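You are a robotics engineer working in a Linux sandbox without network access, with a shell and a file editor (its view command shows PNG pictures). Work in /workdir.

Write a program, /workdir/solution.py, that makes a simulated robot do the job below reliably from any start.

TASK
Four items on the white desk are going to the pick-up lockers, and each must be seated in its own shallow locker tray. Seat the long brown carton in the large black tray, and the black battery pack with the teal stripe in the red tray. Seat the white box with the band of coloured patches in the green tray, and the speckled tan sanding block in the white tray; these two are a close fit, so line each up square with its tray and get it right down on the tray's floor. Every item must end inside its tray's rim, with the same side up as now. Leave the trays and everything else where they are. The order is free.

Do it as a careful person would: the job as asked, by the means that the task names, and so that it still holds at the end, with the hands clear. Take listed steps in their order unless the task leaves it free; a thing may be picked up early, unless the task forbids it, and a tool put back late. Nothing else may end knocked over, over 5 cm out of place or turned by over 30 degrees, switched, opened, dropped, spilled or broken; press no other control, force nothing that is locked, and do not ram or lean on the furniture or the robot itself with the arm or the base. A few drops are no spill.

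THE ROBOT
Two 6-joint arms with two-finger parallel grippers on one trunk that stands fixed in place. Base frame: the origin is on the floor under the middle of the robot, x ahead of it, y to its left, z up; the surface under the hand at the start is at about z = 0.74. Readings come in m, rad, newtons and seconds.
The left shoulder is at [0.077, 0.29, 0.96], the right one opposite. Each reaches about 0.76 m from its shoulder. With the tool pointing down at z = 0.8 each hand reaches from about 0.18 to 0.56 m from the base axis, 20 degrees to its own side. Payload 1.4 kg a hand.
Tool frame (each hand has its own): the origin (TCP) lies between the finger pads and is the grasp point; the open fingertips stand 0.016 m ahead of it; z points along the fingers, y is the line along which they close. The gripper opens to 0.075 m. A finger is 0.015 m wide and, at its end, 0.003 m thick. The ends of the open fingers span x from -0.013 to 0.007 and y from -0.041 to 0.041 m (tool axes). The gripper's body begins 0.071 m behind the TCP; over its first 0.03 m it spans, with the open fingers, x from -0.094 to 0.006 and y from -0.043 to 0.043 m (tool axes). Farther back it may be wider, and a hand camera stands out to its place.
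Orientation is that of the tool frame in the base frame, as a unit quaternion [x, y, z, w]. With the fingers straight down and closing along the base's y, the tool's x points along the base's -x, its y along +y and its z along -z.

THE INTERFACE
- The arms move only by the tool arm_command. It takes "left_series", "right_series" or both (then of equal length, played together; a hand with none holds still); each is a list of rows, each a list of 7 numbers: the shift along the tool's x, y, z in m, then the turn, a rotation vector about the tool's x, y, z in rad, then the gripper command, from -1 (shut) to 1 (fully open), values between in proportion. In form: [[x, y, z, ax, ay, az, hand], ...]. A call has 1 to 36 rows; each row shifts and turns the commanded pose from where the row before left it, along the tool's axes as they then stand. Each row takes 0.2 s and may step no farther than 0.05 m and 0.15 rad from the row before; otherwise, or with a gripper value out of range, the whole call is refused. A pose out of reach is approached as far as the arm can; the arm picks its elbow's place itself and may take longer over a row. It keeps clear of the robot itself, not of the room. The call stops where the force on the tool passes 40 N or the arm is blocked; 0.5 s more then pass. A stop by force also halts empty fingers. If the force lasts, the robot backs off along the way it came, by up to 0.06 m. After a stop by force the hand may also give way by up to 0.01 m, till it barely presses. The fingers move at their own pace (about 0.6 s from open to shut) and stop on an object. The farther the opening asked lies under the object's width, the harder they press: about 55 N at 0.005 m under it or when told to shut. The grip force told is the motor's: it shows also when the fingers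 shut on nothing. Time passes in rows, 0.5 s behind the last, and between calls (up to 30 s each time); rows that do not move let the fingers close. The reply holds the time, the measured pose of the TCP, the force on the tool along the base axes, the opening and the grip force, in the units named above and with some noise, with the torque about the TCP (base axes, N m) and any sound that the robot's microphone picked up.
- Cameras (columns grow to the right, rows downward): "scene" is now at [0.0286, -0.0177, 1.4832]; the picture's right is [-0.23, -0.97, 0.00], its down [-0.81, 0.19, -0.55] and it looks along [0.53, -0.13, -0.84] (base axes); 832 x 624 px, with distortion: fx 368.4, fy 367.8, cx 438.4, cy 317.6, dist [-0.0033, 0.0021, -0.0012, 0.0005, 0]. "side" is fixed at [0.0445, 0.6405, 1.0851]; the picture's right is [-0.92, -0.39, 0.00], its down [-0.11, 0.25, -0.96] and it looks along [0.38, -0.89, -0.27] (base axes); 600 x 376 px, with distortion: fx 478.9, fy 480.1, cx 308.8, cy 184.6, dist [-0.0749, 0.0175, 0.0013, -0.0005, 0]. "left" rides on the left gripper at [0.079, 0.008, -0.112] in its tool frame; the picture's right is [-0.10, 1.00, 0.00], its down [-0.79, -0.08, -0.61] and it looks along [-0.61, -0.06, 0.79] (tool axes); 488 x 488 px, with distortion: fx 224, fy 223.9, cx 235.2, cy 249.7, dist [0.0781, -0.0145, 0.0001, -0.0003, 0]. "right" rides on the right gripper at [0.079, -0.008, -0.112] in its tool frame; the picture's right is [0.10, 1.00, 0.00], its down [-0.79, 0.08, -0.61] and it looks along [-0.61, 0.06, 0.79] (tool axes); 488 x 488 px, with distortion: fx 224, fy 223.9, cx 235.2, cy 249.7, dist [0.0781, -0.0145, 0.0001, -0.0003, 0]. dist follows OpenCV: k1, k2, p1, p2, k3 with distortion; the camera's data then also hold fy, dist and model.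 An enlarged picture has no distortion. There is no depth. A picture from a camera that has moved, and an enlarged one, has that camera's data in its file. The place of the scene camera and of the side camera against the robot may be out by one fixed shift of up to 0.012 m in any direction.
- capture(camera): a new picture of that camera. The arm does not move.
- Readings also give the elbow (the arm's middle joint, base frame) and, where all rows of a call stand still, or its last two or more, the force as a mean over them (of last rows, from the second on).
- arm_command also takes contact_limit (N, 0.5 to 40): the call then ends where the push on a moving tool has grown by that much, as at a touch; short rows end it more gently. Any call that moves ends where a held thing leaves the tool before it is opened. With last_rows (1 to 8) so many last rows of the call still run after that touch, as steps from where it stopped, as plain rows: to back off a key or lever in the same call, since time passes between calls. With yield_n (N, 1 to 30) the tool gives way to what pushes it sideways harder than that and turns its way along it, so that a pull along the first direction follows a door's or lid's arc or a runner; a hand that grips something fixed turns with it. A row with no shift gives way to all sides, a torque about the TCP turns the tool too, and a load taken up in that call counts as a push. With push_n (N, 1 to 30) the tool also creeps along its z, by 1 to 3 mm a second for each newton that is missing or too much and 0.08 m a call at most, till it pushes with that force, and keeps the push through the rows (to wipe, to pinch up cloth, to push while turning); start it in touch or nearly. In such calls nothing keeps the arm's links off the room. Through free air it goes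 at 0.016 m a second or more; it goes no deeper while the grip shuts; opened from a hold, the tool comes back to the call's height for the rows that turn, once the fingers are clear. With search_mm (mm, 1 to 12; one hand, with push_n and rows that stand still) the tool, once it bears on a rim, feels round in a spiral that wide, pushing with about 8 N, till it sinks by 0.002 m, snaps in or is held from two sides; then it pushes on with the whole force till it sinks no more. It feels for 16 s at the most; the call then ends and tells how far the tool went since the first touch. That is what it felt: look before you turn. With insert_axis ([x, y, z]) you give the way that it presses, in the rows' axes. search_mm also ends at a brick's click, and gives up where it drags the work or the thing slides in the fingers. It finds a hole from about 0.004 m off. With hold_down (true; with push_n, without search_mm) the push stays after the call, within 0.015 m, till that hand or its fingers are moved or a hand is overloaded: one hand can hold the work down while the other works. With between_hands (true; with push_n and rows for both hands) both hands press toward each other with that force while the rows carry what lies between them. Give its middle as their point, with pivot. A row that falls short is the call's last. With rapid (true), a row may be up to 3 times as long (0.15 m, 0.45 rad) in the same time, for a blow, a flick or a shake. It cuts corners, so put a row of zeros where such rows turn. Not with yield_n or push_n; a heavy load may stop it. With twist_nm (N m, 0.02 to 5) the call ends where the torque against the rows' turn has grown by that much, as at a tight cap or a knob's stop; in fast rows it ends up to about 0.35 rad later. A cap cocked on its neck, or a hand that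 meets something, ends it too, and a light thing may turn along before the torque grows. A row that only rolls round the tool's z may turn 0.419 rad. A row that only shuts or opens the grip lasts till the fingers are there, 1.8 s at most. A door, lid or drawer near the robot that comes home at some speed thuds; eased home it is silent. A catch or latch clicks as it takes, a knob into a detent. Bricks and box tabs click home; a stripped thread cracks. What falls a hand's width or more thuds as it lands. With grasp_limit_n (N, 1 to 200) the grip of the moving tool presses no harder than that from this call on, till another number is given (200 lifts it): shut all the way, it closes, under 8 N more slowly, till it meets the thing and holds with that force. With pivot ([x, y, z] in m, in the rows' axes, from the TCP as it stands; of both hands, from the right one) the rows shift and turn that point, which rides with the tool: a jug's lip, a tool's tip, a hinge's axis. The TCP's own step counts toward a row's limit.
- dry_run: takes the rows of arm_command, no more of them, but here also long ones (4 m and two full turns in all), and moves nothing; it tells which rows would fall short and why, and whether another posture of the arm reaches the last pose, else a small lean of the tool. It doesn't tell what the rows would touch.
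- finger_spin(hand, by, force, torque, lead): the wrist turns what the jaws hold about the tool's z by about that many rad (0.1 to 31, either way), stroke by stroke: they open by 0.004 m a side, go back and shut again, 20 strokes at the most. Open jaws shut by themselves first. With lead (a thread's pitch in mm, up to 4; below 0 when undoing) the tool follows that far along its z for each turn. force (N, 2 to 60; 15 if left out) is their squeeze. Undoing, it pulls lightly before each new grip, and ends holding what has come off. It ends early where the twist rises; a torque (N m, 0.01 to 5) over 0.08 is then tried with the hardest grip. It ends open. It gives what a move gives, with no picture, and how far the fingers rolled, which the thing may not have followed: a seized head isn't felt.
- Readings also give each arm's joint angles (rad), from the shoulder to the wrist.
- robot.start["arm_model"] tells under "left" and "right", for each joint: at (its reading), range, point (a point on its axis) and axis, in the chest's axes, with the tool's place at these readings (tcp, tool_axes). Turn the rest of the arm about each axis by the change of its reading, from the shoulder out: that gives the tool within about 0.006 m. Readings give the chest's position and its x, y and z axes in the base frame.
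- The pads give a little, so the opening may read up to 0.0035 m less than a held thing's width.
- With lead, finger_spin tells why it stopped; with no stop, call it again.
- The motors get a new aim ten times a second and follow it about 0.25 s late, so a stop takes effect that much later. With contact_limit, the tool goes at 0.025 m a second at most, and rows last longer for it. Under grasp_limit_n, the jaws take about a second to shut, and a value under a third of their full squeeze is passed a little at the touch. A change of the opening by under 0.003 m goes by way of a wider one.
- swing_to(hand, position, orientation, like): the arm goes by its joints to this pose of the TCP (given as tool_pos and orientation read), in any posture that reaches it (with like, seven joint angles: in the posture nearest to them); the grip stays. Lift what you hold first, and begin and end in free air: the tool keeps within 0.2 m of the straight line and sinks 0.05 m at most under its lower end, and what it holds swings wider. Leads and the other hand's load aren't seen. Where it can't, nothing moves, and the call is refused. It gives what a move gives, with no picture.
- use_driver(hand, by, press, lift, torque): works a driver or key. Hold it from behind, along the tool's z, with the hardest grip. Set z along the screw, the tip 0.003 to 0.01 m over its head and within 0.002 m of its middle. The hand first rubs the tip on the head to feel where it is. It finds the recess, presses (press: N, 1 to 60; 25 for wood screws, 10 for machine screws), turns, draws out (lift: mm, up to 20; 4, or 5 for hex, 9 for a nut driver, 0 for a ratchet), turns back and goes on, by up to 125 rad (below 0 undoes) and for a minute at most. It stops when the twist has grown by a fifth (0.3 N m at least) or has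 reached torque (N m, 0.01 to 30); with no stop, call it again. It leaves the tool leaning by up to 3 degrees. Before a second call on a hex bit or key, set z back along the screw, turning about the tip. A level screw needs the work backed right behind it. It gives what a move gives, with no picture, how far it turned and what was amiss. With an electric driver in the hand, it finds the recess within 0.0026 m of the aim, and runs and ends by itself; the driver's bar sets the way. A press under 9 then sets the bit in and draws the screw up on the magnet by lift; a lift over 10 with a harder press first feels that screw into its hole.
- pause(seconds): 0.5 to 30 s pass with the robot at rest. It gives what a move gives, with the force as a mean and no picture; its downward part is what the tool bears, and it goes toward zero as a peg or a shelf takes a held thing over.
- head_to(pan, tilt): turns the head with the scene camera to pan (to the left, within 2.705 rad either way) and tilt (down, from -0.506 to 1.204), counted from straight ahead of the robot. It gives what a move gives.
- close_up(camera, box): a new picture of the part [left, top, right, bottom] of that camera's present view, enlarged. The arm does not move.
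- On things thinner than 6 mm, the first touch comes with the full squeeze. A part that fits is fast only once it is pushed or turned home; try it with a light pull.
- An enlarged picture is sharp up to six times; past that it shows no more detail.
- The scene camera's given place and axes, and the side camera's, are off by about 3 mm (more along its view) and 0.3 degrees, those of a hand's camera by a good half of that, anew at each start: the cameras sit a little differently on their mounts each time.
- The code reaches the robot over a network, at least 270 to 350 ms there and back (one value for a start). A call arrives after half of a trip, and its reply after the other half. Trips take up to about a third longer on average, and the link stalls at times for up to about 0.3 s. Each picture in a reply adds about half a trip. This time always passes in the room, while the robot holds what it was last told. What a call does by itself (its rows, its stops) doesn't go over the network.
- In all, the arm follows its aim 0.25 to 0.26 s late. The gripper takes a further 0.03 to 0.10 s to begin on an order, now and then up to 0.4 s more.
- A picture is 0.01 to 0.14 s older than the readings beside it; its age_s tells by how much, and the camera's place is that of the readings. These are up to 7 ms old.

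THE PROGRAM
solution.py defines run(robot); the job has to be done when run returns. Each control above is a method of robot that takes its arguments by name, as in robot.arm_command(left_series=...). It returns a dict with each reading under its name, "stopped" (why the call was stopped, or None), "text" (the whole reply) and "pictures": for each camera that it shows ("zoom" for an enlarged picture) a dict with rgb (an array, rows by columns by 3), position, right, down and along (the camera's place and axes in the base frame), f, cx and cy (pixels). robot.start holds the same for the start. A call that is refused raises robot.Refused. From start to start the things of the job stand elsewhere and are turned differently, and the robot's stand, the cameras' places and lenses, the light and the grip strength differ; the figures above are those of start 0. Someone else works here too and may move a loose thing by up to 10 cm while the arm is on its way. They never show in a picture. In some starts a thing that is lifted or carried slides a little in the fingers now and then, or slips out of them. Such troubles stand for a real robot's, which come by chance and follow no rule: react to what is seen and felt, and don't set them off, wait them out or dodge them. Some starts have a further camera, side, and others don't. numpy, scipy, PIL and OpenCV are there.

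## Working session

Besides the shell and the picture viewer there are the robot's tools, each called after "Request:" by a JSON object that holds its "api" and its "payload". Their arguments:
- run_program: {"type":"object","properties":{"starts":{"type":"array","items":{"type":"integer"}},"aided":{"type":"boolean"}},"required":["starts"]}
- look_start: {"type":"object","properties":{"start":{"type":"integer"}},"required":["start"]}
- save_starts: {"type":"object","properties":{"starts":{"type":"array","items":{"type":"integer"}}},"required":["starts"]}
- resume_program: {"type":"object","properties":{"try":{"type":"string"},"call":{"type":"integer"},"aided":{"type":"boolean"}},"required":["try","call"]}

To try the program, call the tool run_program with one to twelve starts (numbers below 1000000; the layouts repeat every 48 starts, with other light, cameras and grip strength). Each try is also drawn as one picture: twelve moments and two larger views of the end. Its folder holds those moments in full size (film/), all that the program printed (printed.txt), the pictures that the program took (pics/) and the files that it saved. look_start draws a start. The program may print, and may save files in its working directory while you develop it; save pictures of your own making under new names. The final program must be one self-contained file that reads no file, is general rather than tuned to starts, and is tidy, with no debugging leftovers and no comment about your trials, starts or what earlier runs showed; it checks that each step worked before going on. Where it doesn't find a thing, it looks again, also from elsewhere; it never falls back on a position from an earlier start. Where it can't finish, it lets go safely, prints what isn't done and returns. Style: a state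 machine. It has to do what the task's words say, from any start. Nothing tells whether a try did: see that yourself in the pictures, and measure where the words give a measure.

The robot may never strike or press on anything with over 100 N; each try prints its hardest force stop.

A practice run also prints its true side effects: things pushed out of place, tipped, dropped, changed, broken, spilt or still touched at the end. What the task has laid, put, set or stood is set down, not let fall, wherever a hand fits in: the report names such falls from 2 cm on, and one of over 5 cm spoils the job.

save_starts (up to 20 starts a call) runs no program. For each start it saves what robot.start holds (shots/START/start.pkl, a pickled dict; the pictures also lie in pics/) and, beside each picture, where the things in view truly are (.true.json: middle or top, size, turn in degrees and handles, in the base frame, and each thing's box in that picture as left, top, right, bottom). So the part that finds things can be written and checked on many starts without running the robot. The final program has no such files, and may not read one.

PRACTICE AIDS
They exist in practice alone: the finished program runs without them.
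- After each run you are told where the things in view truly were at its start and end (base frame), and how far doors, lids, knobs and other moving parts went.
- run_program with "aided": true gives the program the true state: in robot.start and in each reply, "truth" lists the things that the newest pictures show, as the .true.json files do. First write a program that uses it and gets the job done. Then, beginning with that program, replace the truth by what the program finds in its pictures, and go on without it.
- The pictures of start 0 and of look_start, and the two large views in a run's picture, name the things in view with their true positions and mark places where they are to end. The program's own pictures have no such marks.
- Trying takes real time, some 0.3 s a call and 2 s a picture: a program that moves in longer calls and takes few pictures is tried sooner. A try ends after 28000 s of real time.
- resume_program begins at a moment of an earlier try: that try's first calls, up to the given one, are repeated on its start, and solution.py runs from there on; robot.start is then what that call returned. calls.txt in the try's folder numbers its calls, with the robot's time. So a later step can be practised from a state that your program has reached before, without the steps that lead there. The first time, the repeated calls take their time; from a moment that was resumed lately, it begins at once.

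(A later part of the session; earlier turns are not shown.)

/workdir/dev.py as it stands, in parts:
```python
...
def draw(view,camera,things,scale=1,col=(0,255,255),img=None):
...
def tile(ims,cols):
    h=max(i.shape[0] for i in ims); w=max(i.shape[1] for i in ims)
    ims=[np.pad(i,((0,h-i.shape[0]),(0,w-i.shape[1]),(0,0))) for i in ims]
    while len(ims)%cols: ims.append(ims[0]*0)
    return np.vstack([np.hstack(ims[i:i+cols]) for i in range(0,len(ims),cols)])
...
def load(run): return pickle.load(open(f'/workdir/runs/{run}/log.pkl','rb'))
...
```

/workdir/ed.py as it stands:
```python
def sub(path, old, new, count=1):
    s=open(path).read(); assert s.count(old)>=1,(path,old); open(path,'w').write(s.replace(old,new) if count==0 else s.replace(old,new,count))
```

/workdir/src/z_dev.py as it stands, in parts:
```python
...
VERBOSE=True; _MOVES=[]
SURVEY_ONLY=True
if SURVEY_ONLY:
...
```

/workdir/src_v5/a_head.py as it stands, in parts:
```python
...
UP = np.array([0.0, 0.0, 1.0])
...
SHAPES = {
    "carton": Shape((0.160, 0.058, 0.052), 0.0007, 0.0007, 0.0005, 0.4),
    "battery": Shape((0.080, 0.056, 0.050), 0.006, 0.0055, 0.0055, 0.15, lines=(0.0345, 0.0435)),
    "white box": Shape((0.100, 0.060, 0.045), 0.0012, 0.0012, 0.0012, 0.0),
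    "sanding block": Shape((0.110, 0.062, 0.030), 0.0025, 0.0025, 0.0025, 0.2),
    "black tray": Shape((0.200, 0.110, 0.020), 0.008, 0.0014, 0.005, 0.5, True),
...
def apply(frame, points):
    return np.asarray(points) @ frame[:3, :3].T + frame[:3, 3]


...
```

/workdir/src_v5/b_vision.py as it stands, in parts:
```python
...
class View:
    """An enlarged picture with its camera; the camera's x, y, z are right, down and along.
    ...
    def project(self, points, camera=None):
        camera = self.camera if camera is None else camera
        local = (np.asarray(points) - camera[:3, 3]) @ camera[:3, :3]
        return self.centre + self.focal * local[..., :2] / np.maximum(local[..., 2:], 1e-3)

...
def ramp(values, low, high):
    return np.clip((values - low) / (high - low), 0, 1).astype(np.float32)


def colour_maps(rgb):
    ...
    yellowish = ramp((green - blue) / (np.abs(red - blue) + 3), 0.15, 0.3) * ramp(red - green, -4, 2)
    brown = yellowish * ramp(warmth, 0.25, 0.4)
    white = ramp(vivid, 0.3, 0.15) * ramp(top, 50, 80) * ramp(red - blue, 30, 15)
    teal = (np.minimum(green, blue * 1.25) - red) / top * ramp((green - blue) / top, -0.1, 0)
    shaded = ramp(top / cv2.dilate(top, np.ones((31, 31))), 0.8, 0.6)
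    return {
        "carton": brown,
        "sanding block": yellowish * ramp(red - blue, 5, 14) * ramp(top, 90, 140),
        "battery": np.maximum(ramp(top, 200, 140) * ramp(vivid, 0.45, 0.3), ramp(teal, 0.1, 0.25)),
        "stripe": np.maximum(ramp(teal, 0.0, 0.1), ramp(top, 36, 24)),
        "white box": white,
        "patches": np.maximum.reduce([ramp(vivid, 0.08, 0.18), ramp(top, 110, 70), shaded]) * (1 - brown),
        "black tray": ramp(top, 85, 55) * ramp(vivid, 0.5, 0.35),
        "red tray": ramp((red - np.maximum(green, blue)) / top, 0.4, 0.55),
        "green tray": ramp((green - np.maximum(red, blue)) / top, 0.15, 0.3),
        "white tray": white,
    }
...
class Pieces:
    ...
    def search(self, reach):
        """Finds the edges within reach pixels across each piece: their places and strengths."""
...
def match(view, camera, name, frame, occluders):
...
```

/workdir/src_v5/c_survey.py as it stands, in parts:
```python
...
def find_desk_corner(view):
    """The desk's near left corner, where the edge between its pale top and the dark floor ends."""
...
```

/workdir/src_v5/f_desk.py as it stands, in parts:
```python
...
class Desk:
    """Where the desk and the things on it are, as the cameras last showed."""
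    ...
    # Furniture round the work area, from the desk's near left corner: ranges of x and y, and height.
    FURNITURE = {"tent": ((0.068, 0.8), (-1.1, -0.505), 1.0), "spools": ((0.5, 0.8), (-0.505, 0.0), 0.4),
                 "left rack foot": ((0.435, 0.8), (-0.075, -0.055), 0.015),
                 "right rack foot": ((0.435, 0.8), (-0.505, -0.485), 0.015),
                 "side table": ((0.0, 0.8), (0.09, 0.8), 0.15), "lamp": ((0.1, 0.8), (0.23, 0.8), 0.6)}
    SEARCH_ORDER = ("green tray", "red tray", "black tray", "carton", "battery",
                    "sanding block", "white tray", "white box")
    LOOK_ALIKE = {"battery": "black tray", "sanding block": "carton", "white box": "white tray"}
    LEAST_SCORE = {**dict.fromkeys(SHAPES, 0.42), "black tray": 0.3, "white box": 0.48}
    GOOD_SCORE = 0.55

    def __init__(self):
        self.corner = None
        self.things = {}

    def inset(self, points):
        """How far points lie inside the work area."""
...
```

Request:
{"api": "run_program", "payload": {"starts": [96,97,98,99,100,101,102,103,104,105,106,107], "aided": true}}

```text
start 96: the program ran to its end; ended at 22 s after 12 calls; force stops 0; side effects: none; picture: runs/015_start96/film.png
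truly, at the start (base frame, m): small carton middle [0.398, -0.114, 0.766], turned 172.0 degrees; scrap tray top [0.372, -0.279, 0.744], turned -177.0 degrees; box of colour swatches middle [0.46, -0.005, 0.762], turned 0.0 degrees; pass tray top [0.32, -0.005, 0.744], turned 0.0 degrees; sanding block middle [0.497, 0.089, 0.755], turned -19.0 degrees; bearing tray top [0.32, 0.095, 0.744], turned 0.0 degrees; battery pack middle [0.627, 0.047, 0.765], turned -83.0 degrees; reject tray top [0.575, -0.229, 0.744], turned 163.0 degrees; bearing tray middle [0.32, 0.095, 0.748], turned 0.0 degrees; pass tray middle [0.32, -0.005, 0.748], turned 0.0 degrees; printed feather ornament middle [0.417, 0.277, 0.804], turned -30.0 degrees; scrap tray middle [0.372, -0.279, 0.75], turned -177.0 degrees; computer mouse middle [0.465, 0.35, 0.763], turned -65.0 degrees; hair spray can cap middle [0.435, 0.45, 0.963], turned -82.0 degrees; hair spray can middle [0.435, 0.45, 0.855], turned -82.0 degrees; reject tray middle [0.575, -0.229, 0.748], turned 163.0 degrees
truly, at the end (base frame, m): small carton middle [0.398, -0.114, 0.766], turned 172.0 degrees; scrap tray top [0.372, -0.279, 0.744], turned -177.0 degrees; box of colour swatches middle [0.46, -0.005, 0.762], turned 0.0 degrees; pass tray top [0.32, -0.005, 0.744], turned 0.0 degrees; sanding block middle [0.497, 0.089, 0.755], turned -19.0 degrees; bearing tray top [0.32, 0.095, 0.744], turned 0.0 degrees; battery pack middle [0.627, 0.047, 0.765], turned -83.0 degrees; reject tray top [0.575, -0.229, 0.744], turned 163.0 degrees; hair spray can cap middle [0.435, 0.45, 0.963], turned -82.0 degrees; printed feather ornament middle [0.417, 0.277, 0.804], turned -30.0 degrees; hair spray can middle [0.435, 0.45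, 0.855], turned -82.0 degrees; left tent flap middle [0.311, -0.627, 1.138], turned to 0.0 degrees (shut 0.0, open 88.0); scrap tray middle [0.372, -0.279, 0.75], turned -177.0 degrees; bearing tray middle [0.32, 0.095, 0.748], turned 0.0 degrees; computer mouse middle [0.465, 0.35, 0.763], turned -65.0 degrees; padded mailer middle [0.511, 0.528, 0.843], turned -38.0 degrees
truly, parts that move: left tent flap turns from 0 (shut) to 88 (open) degrees: 0 at the start, 0 to 0 on the way, 0 at the end

start 97: the program ran to its end; ended at 20 s after 12 calls; force stops 0; side effects: none; picture: runs/015_start97/film.png
truly, at the start (base frame, m): small carton middle [0.423, -0.088, 0.766], turned -173.0 degrees; scrap tray top [0.539, -0.211, 0.744], turned 175.0 degrees; box of colour swatches middle [0.562, 0.065, 0.762], turned -172.0 degrees; pass tray top [0.37, 0.045, 0.744], turned 0.0 degrees; sanding block middle [0.522, 0.166, 0.755], turned 174.0 degrees; bearing tray top [0.37, 0.145, 0.744], turned 0.0 degrees; battery pack middle [0.691, 0.04, 0.765], turned -82.0 degrees; reject tray top [0.57, -0.07, 0.744], turned -90.0 degrees; bearing tray middle [0.37, 0.145, 0.748], turned 0.0 degrees; printed feather ornament middle [0.467, 0.327, 0.804], turned -30.0 degrees; pass tray middle [0.37, 0.045, 0.748], turned 0.0 degrees; scrap tray middle [0.539, -0.211, 0.75], turned 175.0 degrees; reject tray middle [0.57, -0.07, 0.748], turned -90.0 degrees; computer mouse middle [0.515, 0.4, 0.763], turned -65.0 degrees; hair spray can cap middle [0.485, 0.5, 0.963], turned -82.0 degrees; hair spray can middle [0.485, 0.5, 0.855], turned -82.0 degrees
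truly, at the end (base frame, m): small carton middle [0.423, -0.088, 0.766], turned -173.0 degrees; scrap tray top [0.539, -0.211, 0.744], turned 175.0 degrees; box of colour swatches middle [0.562, 0.065, 0.762], turned -172.0 degrees; pass tray top [0.37, 0.045, 0.744], turned 0.0 degrees; sanding block middle [0.522, 0.166, 0.755], turned 174.0 degrees; bearing tray top [0.37, 0.145, 0.744], turned 0.0 degrees; battery pack middle [0.691, 0.04, 0.765], turned -82.0 degrees; reject tray top [0.57, -0.07, 0.744], turned -90.0 degrees; left tent flap middle [0.361, -0.577, 1.138], turned to 0.0 degrees (shut 0.0, open 88.0); hair spray can cap middle [0.485, 0.5, 0.963], turned -82.0 degrees; printed feather ornament middle [0.467, 0.327, 0.804], turned -30.0 degrees; bearing tray middle [0.37, 0.145, 0.748], turned 0.0 degrees; hair spray can middle [0.485, 0.5, 0.855], turned -82.0 degrees; left tent hem middle [0.361, -0.578, 0.78], turned to 0.0 degrees (shut 0.0, open 88.0); pass tray middle [0.37, 0.045, 0.748], turned 0.0 degrees; computer mouse middle [0.515, 0.4, 0.763], turned -65.0 degrees
truly, parts that move: left tent flap turns from 0 (shut) to 88 (open) degrees: 0 at the start, 0 to 0 on the way, 0 at the end; left tent hem turns from 0 (shut) to 88 (open) degrees: 0 at the start, 0 to 0 on the way, 0 at the end

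start 98: the program ran to its end; ended at 23 s after 13 calls; force stops 0; side effects: none; picture: runs/015_start98/film.png
truly, at the start (base frame, m): small carton middle [0.418, -0.067, 0.766], turned -15.0 degrees; scrap tray top [0.435, -0.225, 0.744], turned -2.0 degrees; box of colour swatches middle [0.559, 0.005, 0.762], turned -90.0 degrees; pass tray top [0.37, 0.045, 0.744], turned 0.0 degrees; sanding block middle [0.582, 0.131, 0.755], turned 8.0 degrees; bearing tray top [0.357, 0.153, 0.744], turned 178.0 degrees; battery pack middle [0.694, 0.029, 0.765], turned -47.0 degrees; reject tray top [0.679, -0.084, 0.744], turned -9.0 degrees; bearing tray middle [0.357, 0.153, 0.748], turned 178.0 degrees; pass tray middle [0.37, 0.045, 0.748], turned 0.0 degrees; scrap tray middle [0.435, -0.225, 0.75], turned -2.0 degrees; printed feather ornament middle [0.467, 0.327, 0.804], turned -30.0 degrees; computer mouse middle [0.515, 0.4, 0.763], turned -65.0 degrees; hair spray can cap middle [0.485, 0.5, 0.963], turned -82.0 degrees; reject tray middle [0.679, -0.084, 0.748], turned -9.0 degrees
truly, at the end (base frame, m): small carton middle [0.418, -0.067, 0.766], turned -15.0 degrees; scrap tray top [0.435, -0.225, 0.744], turned -2.0 degrees; box of colour swatches middle [0.559, 0.005, 0.762], turned -90.0 degrees; pass tray top [0.37, 0.045, 0.744], turned 0.0 degrees; sanding block middle [0.582, 0.131, 0.755], turned 8.0 degrees; bearing tray top [0.357, 0.153, 0.744], turned 178.0 degrees; battery pack middle [0.694, 0.029, 0.765], turned -47.0 degrees; reject tray top [0.679, -0.084, 0.744], turned -9.0 degrees; left tent flap middle [0.361, -0.577, 1.138], turned to 0.0 degrees (shut 0.0, open 88.0); hair spray can cap middle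 [0.485, 0.5, 0.963], turned -82.0 degrees; printed feather ornament middle [0.467, 0.327, 0.804], turned -30.0 degrees; scrap tray middle [0.435, -0.225, 0.75], turned -2.0 degrees; bearing tray middle [0.357, 0.153, 0.748], turned 178.0 degrees; hair spray can middle [0.485, 0.5, 0.855], turned -82.0 degrees; left tent hem middle [0.361, -0.578, 0.78], turned to 0.0 degrees (shut 0.0, open 88.0)
truly, parts that move: left tent flap turns from 0 (shut) to 88 (open) degrees: 0 at the start, 0 to 0 on the way, 0 at the end; left tent hem turns from 0 (shut) to 88 (open) degrees: 0 at the start, 0 to 0 on the way, 0 at the end

start 99: the program ran to its end; ended at 24 s after 14 calls; force stops 0; side effects: none; picture: runs/015_start99/film.png
truly, at the start (base frame, m): small carton middle [0.413, -0.04, 0.766], turned -1.0 degrees; scrap tray top [0.42, -0.16, 0.744], turned 0.0 degrees; box of colour swatches middle [0.51, 0.095, 0.762], turned 0.0 degrees; pass tray top [0.348, 0.074, 0.744], turned 85.0 degrees; sanding block middle [0.576, 0.206, 0.755], turned -6.0 degrees; bearing tray top [0.366, 0.196, 0.744], turned 175.0 degrees; battery pack middle [0.552, 0.007, 0.765], turned 179.0 degrees; reject tray top [0.673, -0.016, 0.744], turned 133.0 degrees; bearing tray middle [0.366, 0.196, 0.748], turned 175.0 degrees; pass tray middle [0.348, 0.074, 0.748], turned 85.0 degrees; printed feather ornament middle [0.467, 0.377, 0.804], turned -30.0 degrees; scrap tray middle [0.42, -0.16, 0.75], turned 0.0 degrees; computer mouse middle [0.515, 0.45, 0.763], turned -65.0 degrees; hair spray can middle [0.485, 0.55, 0.855], turned -82.0 degrees
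truly, at the end (base frame, m): small carton middle [0.413, -0.04, 0.766], turned -1.0 degrees; scrap tray top [0.42, -0.16, 0.744], turned 0.0 degrees; box of colour swatches middle [0.51, 0.095, 0.762], turned 0.0 degrees; pass tray top [0.348, 0.074, 0.744], turned 85.0 degrees; sanding block middle [0.576, 0.206, 0.755], turned -6.0 degrees; bearing tray top [0.366, 0.196, 0.744], turned 175.0 degrees; battery pack middle [0.552, 0.007, 0.765], turned 179.0 degrees; reject tray top [0.673, -0.016, 0.744], turned 133.0 degrees; left tent flap middle [0.361, -0.527, 1.138], turned to 0.0 degrees (shut 0.0, open 88.0); bearing tray middle [0.366, 0.196, 0.748], turned 175.0 degrees; hair spray can cap middle [0.485, 0.55, 0.963], turned -82.0 degrees; printed feather ornament middle [0.467, 0.377, 0.804], turned -30.0 degrees; left tent hem middle [0.361, -0.528, 0.78], turned to 0.0 degrees (shut 0.0, open 88.0); scrap tray middle [0.42, -0.16, 0.75], turned 0.0 degrees; pass tray middle [0.348, 0.074, 0.748], turned 85.0 degrees; hair spray can middle [0.485, 0.55, 0.855], turned -82.0 degrees
truly, parts that move: left tent flap turns from 0 (shut) to 88 (open) degrees: 0 at the start, 0 to 0 on the way, 0 at the end; left tent hem turns from 0 (shut) to 88 (open) degrees: 0 at the start, 0 to 0 on the way, 0 at the end

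start 100: the program ran to its end; ended at 20 s after 12 calls; force stops 0; side effects: none; picture: runs/015_start100/film.png
truly, at the start (base frame, m): small carton middle [0.406, -0.128, 0.766], turned -151.0 degrees; scrap tray top [0.42, -0.26, 0.744], turned 0.0 degrees; box of colour swatches middle [0.51, -0.005, 0.762], turned 0.0 degrees; pass tray top [0.37, -0.005, 0.744], turned 0.0 degrees; sanding block middle [0.604, 0.107, 0.755], turned -23.0 degrees; bearing tray top [0.37, 0.115, 0.744], turned 9.0 degrees; battery pack middle [0.64, 0.01, 0.765], turned -90.0 degrees; reject tray top [0.616, -0.124, 0.744], turned 112.0 degrees; bearing tray middle [0.37, 0.115, 0.748], turned 9.0 degrees; pass tray middle [0.37, -0.005, 0.748], turned 0.0 degrees; printed feather ornament middle [0.467, 0.277, 0.804], turned -30.0 degrees; scrap tray middle [0.42, -0.26, 0.75], turned 0.0 degrees; computer mouse middle [0.515, 0.35, 0.763], turned -65.0 degrees; reject tray middle [0.616, -0.124, 0.748], turned 112.0 degrees; hair spray can middle [0.485, 0.45, 0.855], turned -82.0 degrees
truly, at the end (base frame, m): small carton middle [0.406, -0.128, 0.766], turned -151.0 degrees; scrap tray top [0.42, -0.26, 0.744], turned 0.0 degrees; box of colour swatches middle [0.51, -0.005, 0.762], turned 0.0 degrees; pass tray top [0.37, -0.005, 0.744], turned 0.0 degrees; sanding block middle [0.604, 0.107, 0.755], turned -23.0 degrees; bearing tray top [0.37, 0.115, 0.744], turned 9.0 degrees; battery pack middle [0.64, 0.01, 0.765], turned -90.0 degrees; reject tray top [0.616, -0.124, 0.744], turned 112.0 degrees; hair spray can cap middle [0.485, 0.45, 0.963], turned -82.0 degrees; printed feather ornament middle [0.467, 0.277, 0.804], turned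 -30.0 degrees; left tent flap middle [0.361, -0.627, 1.138], turned to 0.0 degrees (shut 0.0, open 88.0); hair spray can middle [0.485, 0.45, 0.855], turned -82.0 degrees; scrap tray middle [0.42, -0.26, 0.75], turned 0.0 degrees; bearing tray middle [0.37, 0.115, 0.748], turned 9.0 degrees; computer mouse middle [0.515, 0.35, 0.763], turned -65.0 degrees
truly, parts that move: left tent flap turns from 0 (shut) to 88 (open) degrees: 0 at the start, 0 to 0 on the way, 0 at the end

start 101: the program ran to its end; ended at 23 s after 14 calls; force stops 0; side effects: none; picture: runs/015_start101/film.png
truly, at the start (base frame, m): small carton middle [0.421, -0.146, 0.766], turned 4.0 degrees; scrap tray top [0.489, -0.267, 0.744], turned -175.0 degrees; box of colour swatches middle [0.614, -0.003, 0.762], turned 174.0 degrees; pass tray top [0.42, -0.005, 0.744], turned 0.0 degrees; sanding block middle [0.645, 0.084, 0.755], turned -3.0 degrees; bearing tray top [0.396, 0.097, 0.744], turned 4.0 degrees; battery pack middle [0.737, -0.089, 0.765], turned -33.0 degrees; reject tray top [0.602, -0.132, 0.744], turned -161.0 degrees; scrap tray middle [0.489, -0.267, 0.75], turned -175.0 degrees; bearing tray middle [0.396, 0.097, 0.748], turned 4.0 degrees; pass tray middle [0.42, -0.005, 0.748], turned 0.0 degrees; printed feather ornament middle [0.517, 0.277, 0.804], turned -30.0 degrees; reject tray middle [0.602, -0.132, 0.748], turned -161.0 degrees; hair spray can cap middle [0.535, 0.45, 0.963], turned -82.0 degrees; computer mouse middle [0.565, 0.35, 0.763], turned -65.0 degrees; hair spray can middle [0.535, 0.45, 0.855], turned -82.0 degrees
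truly, at the end (base frame, m): small carton middle [0.421, -0.146, 0.766], turned 4.0 degrees; scrap tray top [0.489, -0.267, 0.744], turned -175.0 degrees; box of colour swatches middle [0.614, -0.003, 0.762], turned 174.0 degrees; pass tray top [0.42, -0.005, 0.744], turned 0.0 degrees; sanding block middle [0.645, 0.084, 0.755], turned -3.0 degrees; bearing tray top [0.396, 0.097, 0.744], turned 4.0 degrees; battery pack middle [0.737, -0.089, 0.765], turned -33.0 degrees; reject tray top [0.602, -0.132, 0.744], turned -161.0 degrees; hair spray can cap middle [0.535, 0.45, 0.963], turned -82.0 degrees; left tent flap middle [0.411, -0.627, 1.138], turned to 0.0 degrees (shut 0.0, open 88.0); printed feather ornament middle [0.517, 0.277, 0.804], turned -30.0 degrees; hair spray can middle [0.535, 0.45, 0.855], turned -82.0 degrees; scrap tray middle [0.489, -0.267, 0.75], turned -175.0 degrees; bearing tray middle [0.396, 0.097, 0.748], turned 4.0 degrees
truly, parts that move: left tent flap turns from 0 (shut) to 88 (open) degrees: 0 at the start, 0 to 0 on the way, 0 at the end

start 102: the program ran to its end; ended at 21 s after 13 calls; force stops 0; side effects: none; picture: runs/015_start102/film.png
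truly, at the start (base frame, m): small carton middle [0.383, -0.13, 0.766], turned 171.0 degrees; scrap tray top [0.451, -0.256, 0.744], turned -175.0 degrees; box of colour swatches middle [0.46, -0.005, 0.762], turned 0.0 degrees; pass tray top [0.32, -0.005, 0.744], turned 0.0 degrees; sanding block middle [0.479, 0.102, 0.755], turned -81.0 degrees; bearing tray top [0.32, 0.095, 0.744], turned 0.0 degrees; battery pack middle [0.583, 0.067, 0.765], turned 88.0 degrees; reject tray top [0.601, -0.071, 0.744], turned -162.0 degrees; bearing tray middle [0.32, 0.095, 0.748], turned 0.0 degrees; pass tray middle [0.32, -0.005, 0.748], turned 0.0 degrees; scrap tray middle [0.451, -0.256, 0.75], turned -175.0 degrees; printed feather ornament middle [0.417, 0.277, 0.804], turned -30.0 degrees; reject tray middle [0.601, -0.071, 0.748], turned -162.0 degrees; computer mouse middle [0.465, 0.35, 0.763], turned -65.0 degrees; hair spray can cap middle [0.435, 0.45, 0.963], turned -82.0 degrees; hair spray can middle [0.435, 0.45, 0.855], turned -82.0 degrees
truly, at the end (base frame, m): small carton middle [0.383, -0.13, 0.766], turned 171.0 degrees; scrap tray top [0.451, -0.256, 0.744], turned -175.0 degrees; box of colour swatches middle [0.46, -0.005, 0.762], turned 0.0 degrees; pass tray top [0.32, -0.005, 0.744], turned 0.0 degrees; sanding block middle [0.479, 0.102, 0.755], turned -81.0 degrees; bearing tray top [0.32, 0.095, 0.744], turned 0.0 degrees; battery pack middle [0.583, 0.067, 0.765], turned 88.0 degrees; reject tray top [0.601, -0.071, 0.744], turned -162.0 degrees; hair spray can cap middle [0.435, 0.45, 0.963], turned -82.0 degrees; printed feather ornament middle [0.417, 0.277, 0.804], turned -30.0 degrees; left tent flap middle [0.311, -0.627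, 1.138], turned to 0.0 degrees (shut 0.0, open 88.0); hair spray can middle [0.435, 0.45, 0.855], turned -82.0 degrees; scrap tray middle [0.451, -0.256, 0.75], turned -175.0 degrees; bearing tray middle [0.32, 0.095, 0.748], turned 0.0 degrees; computer mouse middle [0.465, 0.35, 0.763], turned -65.0 degrees; padded mailer middle [0.511, 0.528, 0.843], turned -38.0 degrees
truly, parts that move: left tent flap turns from 0 (shut) to 88 (open) degrees: 0 at the start, 0 to 0 on the way, 0 at the end

start 103: the program ran to its end; ended at 21 s after 12 calls; force stops 0; side effects: none; picture: runs/015_start103/film.png
truly, at the start (base frame, m): small carton middle [0.421, -0.103, 0.766], turned -180.0 degrees; scrap tray top [0.471, -0.251, 0.744], turned -178.0 degrees; box of colour swatches middle [0.474, 0.0, 0.762], turned 89.0 degrees; pass tray top [0.37, -0.005, 0.744], turned 0.0 degrees; sanding block middle [0.651, 0.103, 0.755], turned -142.0 degrees; bearing tray top [0.353, 0.096, 0.744], turned -177.0 degrees; battery pack middle [0.675, -0.126, 0.765], turned -2.0 degrees; reject tray top [0.57, -0.12, 0.744], turned -90.0 degrees; bearing tray middle [0.353, 0.096, 0.748], turned -177.0 degrees; pass tray middle [0.37, -0.005, 0.748], turned 0.0 degrees; scrap tray middle [0.471, -0.251, 0.75], turned -178.0 degrees; printed feather ornament middle [0.467, 0.277, 0.804], turned -30.0 degrees; reject tray middle [0.57, -0.12, 0.748], turned -90.0 degrees; computer mouse middle [0.515, 0.35, 0.763], turned -65.0 degrees; hair spray can middle [0.485, 0.45, 0.855], turned -82.0 degrees
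truly, at the end (base frame, m): small carton middle [0.421, -0.103, 0.766], turned -180.0 degrees; scrap tray top [0.471, -0.251, 0.744], turned -178.0 degrees; box of colour swatches middle [0.474, 0.0, 0.762], turned 89.0 degrees; pass tray top [0.37, -0.005, 0.744], turned 0.0 degrees; sanding block middle [0.651, 0.103, 0.755], turned -142.0 degrees; bearing tray top [0.353, 0.096, 0.744], turned -177.0 degrees; battery pack middle [0.675, -0.126, 0.765], turned -2.0 degrees; reject tray top [0.57, -0.12, 0.744], turned -90.0 degrees; hair spray can cap middle [0.485, 0.45, 0.963], turned -82.0 degrees; left tent flap middle [0.361, -0.627, 1.138], turned to 0.0 degrees (shut 0.0, open 88.0); printed feather ornament middle [0.467, 0.277, 0.804], turned -30.0 degrees; hair spray can middle [0.485, 0.45, 0.855], turned -82.0 degrees; bearing tray middle [0.353, 0.096, 0.748], turned -177.0 degrees; scrap tray middle [0.471, -0.251, 0.75], turned -178.0 degrees; computer mouse middle [0.515, 0.35, 0.763], turned -65.0 degrees
truly, parts that move: left tent flap turns from 0 (shut) to 88 (open) degrees: 0 at the start, 0 to 0 on the way, 0 at the end

start 104: the program ran to its end; ended at 21 s after 12 calls; force stops 0; side effects: none; picture: runs/015_start104/film.png
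truly, at the start (base frame, m): small carton middle [0.486, -0.108, 0.766], turned -2.0 degrees; scrap tray top [0.392, -0.268, 0.744], turned 159.0 degrees; box of colour swatches middle [0.531, 0.0, 0.762], turned 88.0 degrees; pass tray top [0.37, -0.005, 0.744], turned 0.0 degrees; sanding block middle [0.52, 0.1, 0.755], turned 0.0 degrees; bearing tray top [0.356, 0.096, 0.744], turned -3.0 degrees; battery pack middle [0.645, 0.076, 0.765], turned 41.0 degrees; reject tray top [0.662, -0.178, 0.744], turned -8.0 degrees; bearing tray middle [0.356, 0.096, 0.748], turned -3.0 degrees; pass tray middle [0.37, -0.005, 0.748], turned 0.0 degrees; scrap tray middle [0.392, -0.268, 0.75], turned 159.0 degrees; printed feather ornament middle [0.467, 0.277, 0.804], turned -30.0 degrees; reject tray middle [0.662, -0.178, 0.748], turned -8.0 degrees; computer mouse middle [0.515, 0.35, 0.763], turned -65.0 degrees; hair spray can cap middle [0.485, 0.45, 0.963], turned -82.0 degrees; hair spray can middle [0.485, 0.45, 0.855], turned -82.0 degrees
truly, at the end (base frame, m): small carton middle [0.486, -0.108, 0.766], turned -2.0 degrees; scrap tray top [0.392, -0.268, 0.744], turned 159.0 degrees; box of colour swatches middle [0.531, 0.0, 0.762], turned 88.0 degrees; pass tray top [0.37, -0.005, 0.744], turned 0.0 degrees; sanding block middle [0.52, 0.1, 0.755], turned 0.0 degrees; bearing tray top [0.356, 0.096, 0.744], turned -3.0 degrees; battery pack middle [0.645, 0.076, 0.765], turned 41.0 degrees; reject tray top [0.662, -0.178, 0.744], turned -8.0 degrees; hair spray can cap middle [0.485, 0.45, 0.963], turned -82.0 degrees; scrap tray middle [0.392, -0.268, 0.75], turned 159.0 degrees; left tent flap middle [0.361, -0.627, 1.138], turned to 0.0 degrees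 (shut 0.0, open 88.0); printed feather ornament middle [0.467, 0.277, 0.804], turned -30.0 degrees; hair spray can middle [0.485, 0.45, 0.855], turned -82.0 degrees; bearing tray middle [0.356, 0.096, 0.748], turned -3.0 degrees; computer mouse middle [0.515, 0.35, 0.763], turned -65.0 degrees
truly, parts that move: left tent flap turns from 0 (shut) to 88 (open) degrees: 0 at the start, 0 to 0 on the way, 0 at the end

start 105: the program ran to its end; ended at 20 s after 12 calls; force stops 0; side effects: none; picture: runs/015_start105/film.png
truly, at the start (base frame, m): small carton middle [0.404, -0.07, 0.766], turned -169.0 degrees; scrap tray top [0.42, -0.21, 0.744], turned 0.0 degrees; box of colour swatches middle [0.519, 0.038, 0.762], turned -1.0 degrees; pass tray top [0.37, 0.045, 0.744], turned 0.0 degrees; sanding block middle [0.541, 0.145, 0.755], turned 33.0 degrees; bearing tray top [0.37, 0.145, 0.744], turned 0.0 degrees; battery pack middle [0.678, 0.07, 0.765], turned -59.0 degrees; reject tray top [0.672, -0.096, 0.744], turned -143.0 degrees; bearing tray middle [0.37, 0.145, 0.748], turned 0.0 degrees; pass tray middle [0.37, 0.045, 0.748], turned 0.0 degrees; printed feather ornament middle [0.467, 0.327, 0.804], turned -30.0 degrees; scrap tray middle [0.42, -0.21, 0.75], turned 0.0 degrees; computer mouse middle [0.515, 0.4, 0.763], turned -65.0 degrees; hair spray can cap middle [0.485, 0.5, 0.963], turned -82.0 degrees; hair spray can middle [0.485, 0.5, 0.855], turned -82.0 degrees; reject tray middle [0.672, -0.096, 0.748], turned -143.0 degrees
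truly, at the end (base frame, m): small carton middle [0.404, -0.07, 0.766], turned -169.0 degrees; scrap tray top [0.42, -0.21, 0.744], turned 0.0 degrees; box of colour swatches middle [0.519, 0.038, 0.762], turned -1.0 degrees; pass tray top [0.37, 0.045, 0.744], turned 0.0 degrees; sanding block middle [0.541, 0.145, 0.755], turned 33.0 degrees; bearing tray top [0.37, 0.145, 0.744], turned 0.0 degrees; battery pack middle [0.678, 0.07, 0.765], turned -59.0 degrees; reject tray top [0.672, -0.096, 0.744], turned -143.0 degrees; left tent flap middle [0.361, -0.577, 1.138], turned to 0.0 degrees (shut 0.0, open 88.0); hair spray can cap middle [0.485, 0.5, 0.963], turned -82.0 degrees; printed feather ornament middle [0.467, 0.327, 0.804], turned -30.0 degrees; bearing tray middle [0.37, 0.145, 0.748], turned 0.0 degrees; scrap tray middle [0.42, -0.21, 0.75], turned 0.0 degrees; hair spray can middle [0.485, 0.5, 0.855], turned -82.0 degrees; left tent hem middle [0.361, -0.578, 0.78], turned to 0.0 degrees (shut 0.0, open 88.0); pass tray middle [0.37, 0.045, 0.748], turned 0.0 degrees
truly, parts that move: left tent flap turns from 0 (shut) to 88 (open) degrees: 0 at the start, 0 to 0 on the way, 0 at the end; left tent hem turns from 0 (shut) to 88 (open) degrees: 0 at the start, 0 to 0 on the way, 0 at the end

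start 106: the program ran to its end; ended at 20 s after 12 calls; force stops 0; side effects: none; picture: runs/015_start106/film.png
truly, at the start (base frame, m): small carton middle [0.404, -0.139, 0.766], turned 172.0 degrees; scrap tray top [0.42, -0.26, 0.744], turned 0.0 degrees; box of colour swatches middle [0.572, -0.064, 0.762], turned 175.0 degrees; pass tray top [0.387, -0.021, 0.744], turned -34.0 degrees; sanding block middle [0.57, 0.089, 0.755], turned -80.0 degrees; bearing tray top [0.389, 0.106, 0.744], turned 178.0 degrees; battery pack middle [0.699, 0.044, 0.765], turned -113.0 degrees; reject tray top [0.629, -0.227, 0.744], turned -10.0 degrees; scrap tray middle [0.42, -0.26, 0.75], turned 0.0 degrees; bearing tray middle [0.389, 0.106, 0.748], turned 178.0 degrees; pass tray middle [0.387, -0.021, 0.748], turned -34.0 degrees; printed feather ornament middle [0.467, 0.277, 0.804], turned -30.0 degrees; reject tray middle [0.629, -0.227, 0.748], turned -10.0 degrees; computer mouse middle [0.515, 0.35, 0.763], turned -65.0 degrees; hair spray can cap middle [0.485, 0.45, 0.963], turned -82.0 degrees; hair spray can middle [0.485, 0.45, 0.855], turned -82.0 degrees
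truly, at the end (base frame, m): small carton middle [0.404, -0.139, 0.766], turned 172.0 degrees; scrap tray top [0.42, -0.26, 0.744], turned 0.0 degrees; box of colour swatches middle [0.572, -0.064, 0.762], turned 175.0 degrees; pass tray top [0.387, -0.021, 0.744], turned -34.0 degrees; sanding block middle [0.57, 0.089, 0.755], turned -80.0 degrees; bearing tray top [0.389, 0.106, 0.744], turned 178.0 degrees; battery pack middle [0.699, 0.044, 0.765], turned -113.0 degrees; reject tray top [0.629, -0.227, 0.744], turned -10.0 degrees; hair spray can cap middle [0.485, 0.45, 0.963], turned -82.0 degrees; left tent flap middle [0.361, -0.627, 1.138], turned to 0.0 degrees (shut 0.0, open 88.0); printed feather ornament middle [0.467, 0.277, 0.804], turned -30.0 degrees; hair spray can middle [0.485, 0.45, 0.855], turned -82.0 degrees; scrap tray middle [0.42, -0.26, 0.75], turned 0.0 degrees; bearing tray middle [0.389, 0.106, 0.748], turned 178.0 degrees; computer mouse middle [0.515, 0.35, 0.763], turned -65.0 degrees
truly, parts that move: left tent flap turns from 0 (shut) to 88 (open) degrees: 0 at the start, 0 to 0 on the way, 0 at the end

start 107: the program ran to its end; ended at 24 s after 14 calls; force stops 0; side effects: none; picture: runs/015_start107/film.png
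truly, at the start (base frame, m): small carton middle [0.468, -0.067, 0.766], turned -15.0 degrees; scrap tray top [0.458, -0.23, 0.744], turned -166.0 degrees; box of colour swatches middle [0.56, 0.045, 0.762], turned 0.0 degrees; pass tray top [0.42, 0.045, 0.744], turned 0.0 degrees; sanding block middle [0.618, 0.159, 0.755], turned -22.0 degrees; bearing tray top [0.42, 0.145, 0.744], turned 0.0 degrees; battery pack middle [0.697, 0.035, 0.765], turned -144.0 degrees; reject tray top [0.629, -0.137, 0.744], turned 84.0 degrees; bearing tray middle [0.42, 0.145, 0.748], turned 0.0 degrees; pass tray middle [0.42, 0.045, 0.748], turned 0.0 degrees; left tent hem middle [0.411, -0.578, 0.78], turned to 0.0 degrees (shut 0.0, open 88.0); left tent flap middle [0.411, -0.577, 1.138], turned to 0.0 degrees (shut 0.0, open 88.0); printed feather ornament middle [0.517, 0.327, 0.804], turned -30.0 degrees; scrap tray middle [0.458, -0.23, 0.75], turned -166.0 degrees; computer mouse middle [0.565, 0.4, 0.763], turned -65.0 degrees; reject tray middle [0.629, -0.137, 0.748], turned 84.0 degrees
truly, at the end (base frame, m): small carton middle [0.468, -0.067, 0.766], turned -15.0 degrees; scrap tray top [0.458, -0.23, 0.744], turned -166.0 degrees; box of colour swatches middle [0.56, 0.045, 0.762], turned 0.0 degrees; pass tray top [0.42, 0.045, 0.744], turned 0.0 degrees; sanding block middle [0.618, 0.159, 0.755], turned -22.0 degrees; bearing tray top [0.42, 0.145, 0.744], turned 0.0 degrees; battery pack middle [0.697, 0.035, 0.765], turned -144.0 degrees; reject tray top [0.629, -0.137, 0.744], turned 84.0 degrees; left tent flap middle [0.411, -0.577, 1.138], turned to 0.0 degrees (shut 0.0, open 88.0); hair spray can cap middle [0.535, 0.5, 0.963], turned -82.0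 degrees; printed feather ornament middle [0.517, 0.327, 0.804], turned -30.0 degrees; scrap tray middle [0.458, -0.23, 0.75], turned -166.0 degrees; bearing tray middle [0.42, 0.145, 0.748], turned 0.0 degrees; hair spray can middle [0.535, 0.5, 0.855], turned -82.0 degrees; left tent hem middle [0.411, -0.578, 0.78], turned to 0.0 degrees (shut 0.0, open 88.0)
truly, parts that move: left tent hem turns from 0 (shut) to 88 (open) degrees: 0 at the start, 0 to 0 on the way, 0 at the end; left tent flap turns from 0 (shut) to 88 (open) degrees: 0 at the start, 0 to 0 on the way, 0 at the end
```

```bash
cd /workdir; export OMP_NUM_THREADS=1 OPENBLAS_NUM_THREADS=1; sed -i "s/if len(T)<8 and os.path.exists(f\"shots\/{int(r.split('start')\[1\])%48}\"): T={\*\*shot_truth(int(r.split('start')\[1\])%48),\*\*T} if int(r.split('start')\[1\])<48 else T/if len(T)<8 and os.path.exists(f\"shots\/{int(r.split('start')[1])%48}\"): T={**shot_truth(int(r.split('start')[1])%48),**T}/" sv.py; python sv.py '015' 2
```

```text
015_start99/0  caon:0.73 bary:0.71 whox:0.68 sack:0.54 blay:0.48 reay:0.63 gray:0.66 whay:0.64
015_start99/1  caon:0.67 bary:0.74 whox:0.70 sack:0.52 blay:0.49 reay:0.63 gray:0.67 whay:0.65
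015_start98/0  caon:0.77 bary:0.82 whox:0.68 sack:0.65 blay:0.56 reay:0.67 gray:0.70 whay:0.59
015_start98/1  caon:0.76 bary:0.81 whox:0.68 sack:0.61 blay:0.56 reay:0.68 gray:0.68 whay:0.60
015_start97/0  caon:0.70 bary:0.77 whox:0.73 sack:0.67 blay:0.54 reay:0.66 gray:0.66 whay:0.63
015_start97/1  caon:0.71 bary:0.76 whox:0.74 sack:0.66 blay:0.53 reay:0.65 gray:0.66 whay:0.63
015_start96/0  caon:0.80 bary:0.74 whox:0.72 sack:0.51 blay:0.55 reay:0.68 gray:0.62 whay:0.65
015_start96/1  caon:0.82 bary:0.73 whox:0.72 sack:0.47 blay:0.54 reay:0.65 gray:0.63 whay:0.66
015_start107/0 caon:0.82 bary:0.79 whox:0.67 sack:0.63 blay:0.56 reay:0.66 gray:0.68 whay:0.62
015_start107/1 caon:0.81 bary:0.79 whox:0.69 sack:0.60 blay:0.56 reay:0.64 gray:0.69 whay:0.62
015_start106/0 caon:0.73 bary:0.76 whox:0.69 sack:0.67 blay:0.57 reay:0.65 gray:0.66 whay:0.68
015_start106/1 caon:0.74 bary:0.75 whox:0.68 sack:0.65 blay:0.57 reay:0.63 gray:0.65 whay:0.67
015_start105/0 caon:0.72 bary:0.79 whox:0.71 sack:0.65 blay:0.56 reay:0.69 gray:0.64 whay:0.62
015_start105/1 caon:0.72 bary:0.79 whox:0.71 sack:0.61 blay:0.58 reay:0.68 gray:0.67 whay:0.61
015_start104/0 caon:0.74 bary:0.64(c0.5) whox:0.78 sack:0.61 blay:0.55 reay:0.64 gray:0.67 whay:0.60
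015_start104/1 caon:0.75 bary:0.64(c0.5) whox:0.77 sack:0.58 blay:0.53 reay:0.67 gray:0.68 whay:0.59
015_start103/0 caon:0.70 bary:0.74 whox:0.67 sack:0.66 blay:0.56 reay:0.64 gray:0.58 whay:0.61
015_start103/1 caon:0.68 bary:0.69 whox:0.68 sack:0.66 blay:0.55 reay:0.60 gray:0.65 whay:0.61
015_start102/0 caon:0.76 bary:0.75 whox:0.79 sack:0.68 blay:0.54 reay:0.59 gray:0.60 whay:0.67
015_start102/1 caon:0.68 bary:0.73 whox:0.77 sack:0.70 blay:0.51 reay:0.61 gray:0.59 whay:0.63
015_start101/0 caon:0.74 bary:0.76 whox:0.75 sack:0.59 blay:0.57 reay:0.66 gray:0.65 whay:0.66
015_start101/1 caon:0.71 bary:0.75 whox:0.75 sack:0.58 blay:0.55 reay:0.66 gray:0.66 whay:0.63
015_start100/0 caon:0.62 bary:0.77 whox:0.75 sack:0.68 blay:0.54 reay:0.67 gray:0.67 whay:0.77
015_start100/1 caon:0.62 bary:0.75 whox:0.75 sack:0.66 blay:0.53 reay:0.66 gray:0.63 whay:0.75
```

```bash
cd /workdir && export OMP_NUM_THREADS=1 OPENBLAS_NUM_THREADS=1; python - <<'E'
from dev import *
ims=[]
for r,i,n in (('015_start96',0,'sanding block'),('015_start96',1,'sanding block'),('015_start99',1,'sanding block'),('015_start104',0,'battery')):
    e=load(r)[i]; v=View(e['pic']); D=Desk(); D.corner=find_desk_corner(v); D.search(v,list(SHAPES)); print(match(v,v.camera,n,D.things[n],D.things))
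    c=(v.project(apply(D.things[n],UP*0.02))*2.4).astype(int)
    for th in ({},{n:D.things[n]}):
        im=draw(v,v.camera,th,scale=2.4,col=(255,0,0)); ims.append(np.pad(im,((200,200),(200,200),(0,0)))[c[1]:c[1]+400,c[0]:c[0]+400])
cv2.imwrite('v/a.png',tile(ims,4))
E
```

```text
Match(edges=0.5113064087166036, colour=0.9083437742907073, count=47.600610285270506)
Match(edges=0.4724040906382981, colour=0.9189006241277512, count=47.62999533880047)
Match(edges=0.519135598651219, colour=0.9541963885364606, count=54.58018317455198)
Match(edges=0.7512602248541207, colour=0.45128366351127625, count=88.71897810218978)
```

View /workdir/v/a.png

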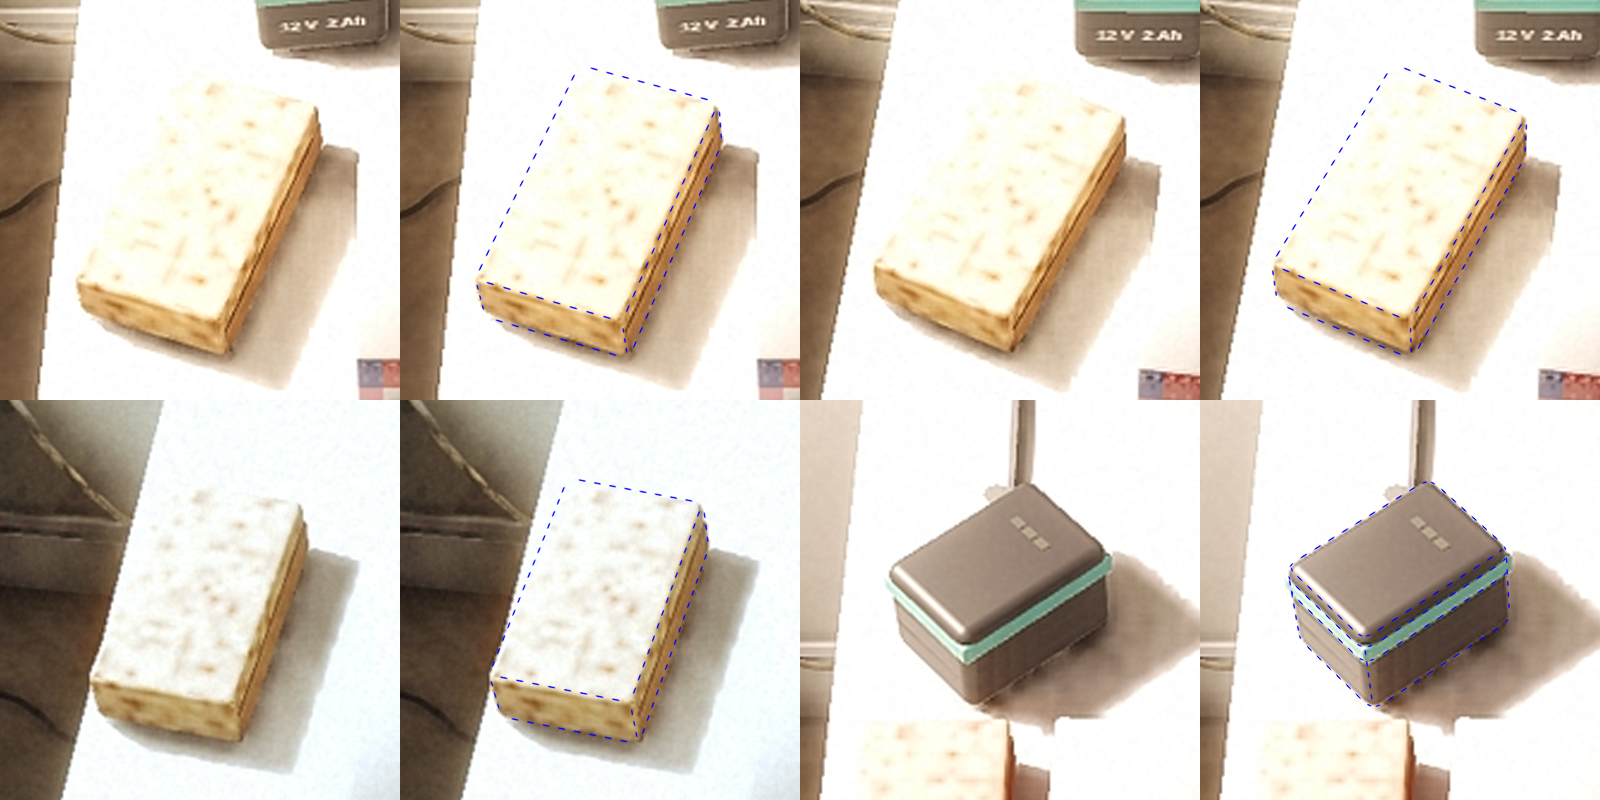

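```bash
cd /workdir && export OMP_NUM_THREADS=1 OPENBLAS_NUM_THREADS=1; python - <<'E'
from ed import sub
sub('src/b_vision.py','ramp(top, 200, 140) * ramp(vivid, 0.45, 0.3)','ramp(top, 225, 165) * ramp(vivid, 0.45, 0.3)')
sub('src/f_desk.py','"black tray": 0.3, "white box": 0.48}','"black tray": 0.3, "sanding block": 0.39, "white box": 0.48}')
sub('src/z_dev.py','SURVEY_ONLY=True','SURVEY_ONLY=False')
E
python sv.py '0*' 1 | grep -E "NONE|BAD|\(c" ; ./build.sh
```

```text
1845 solution.py
```

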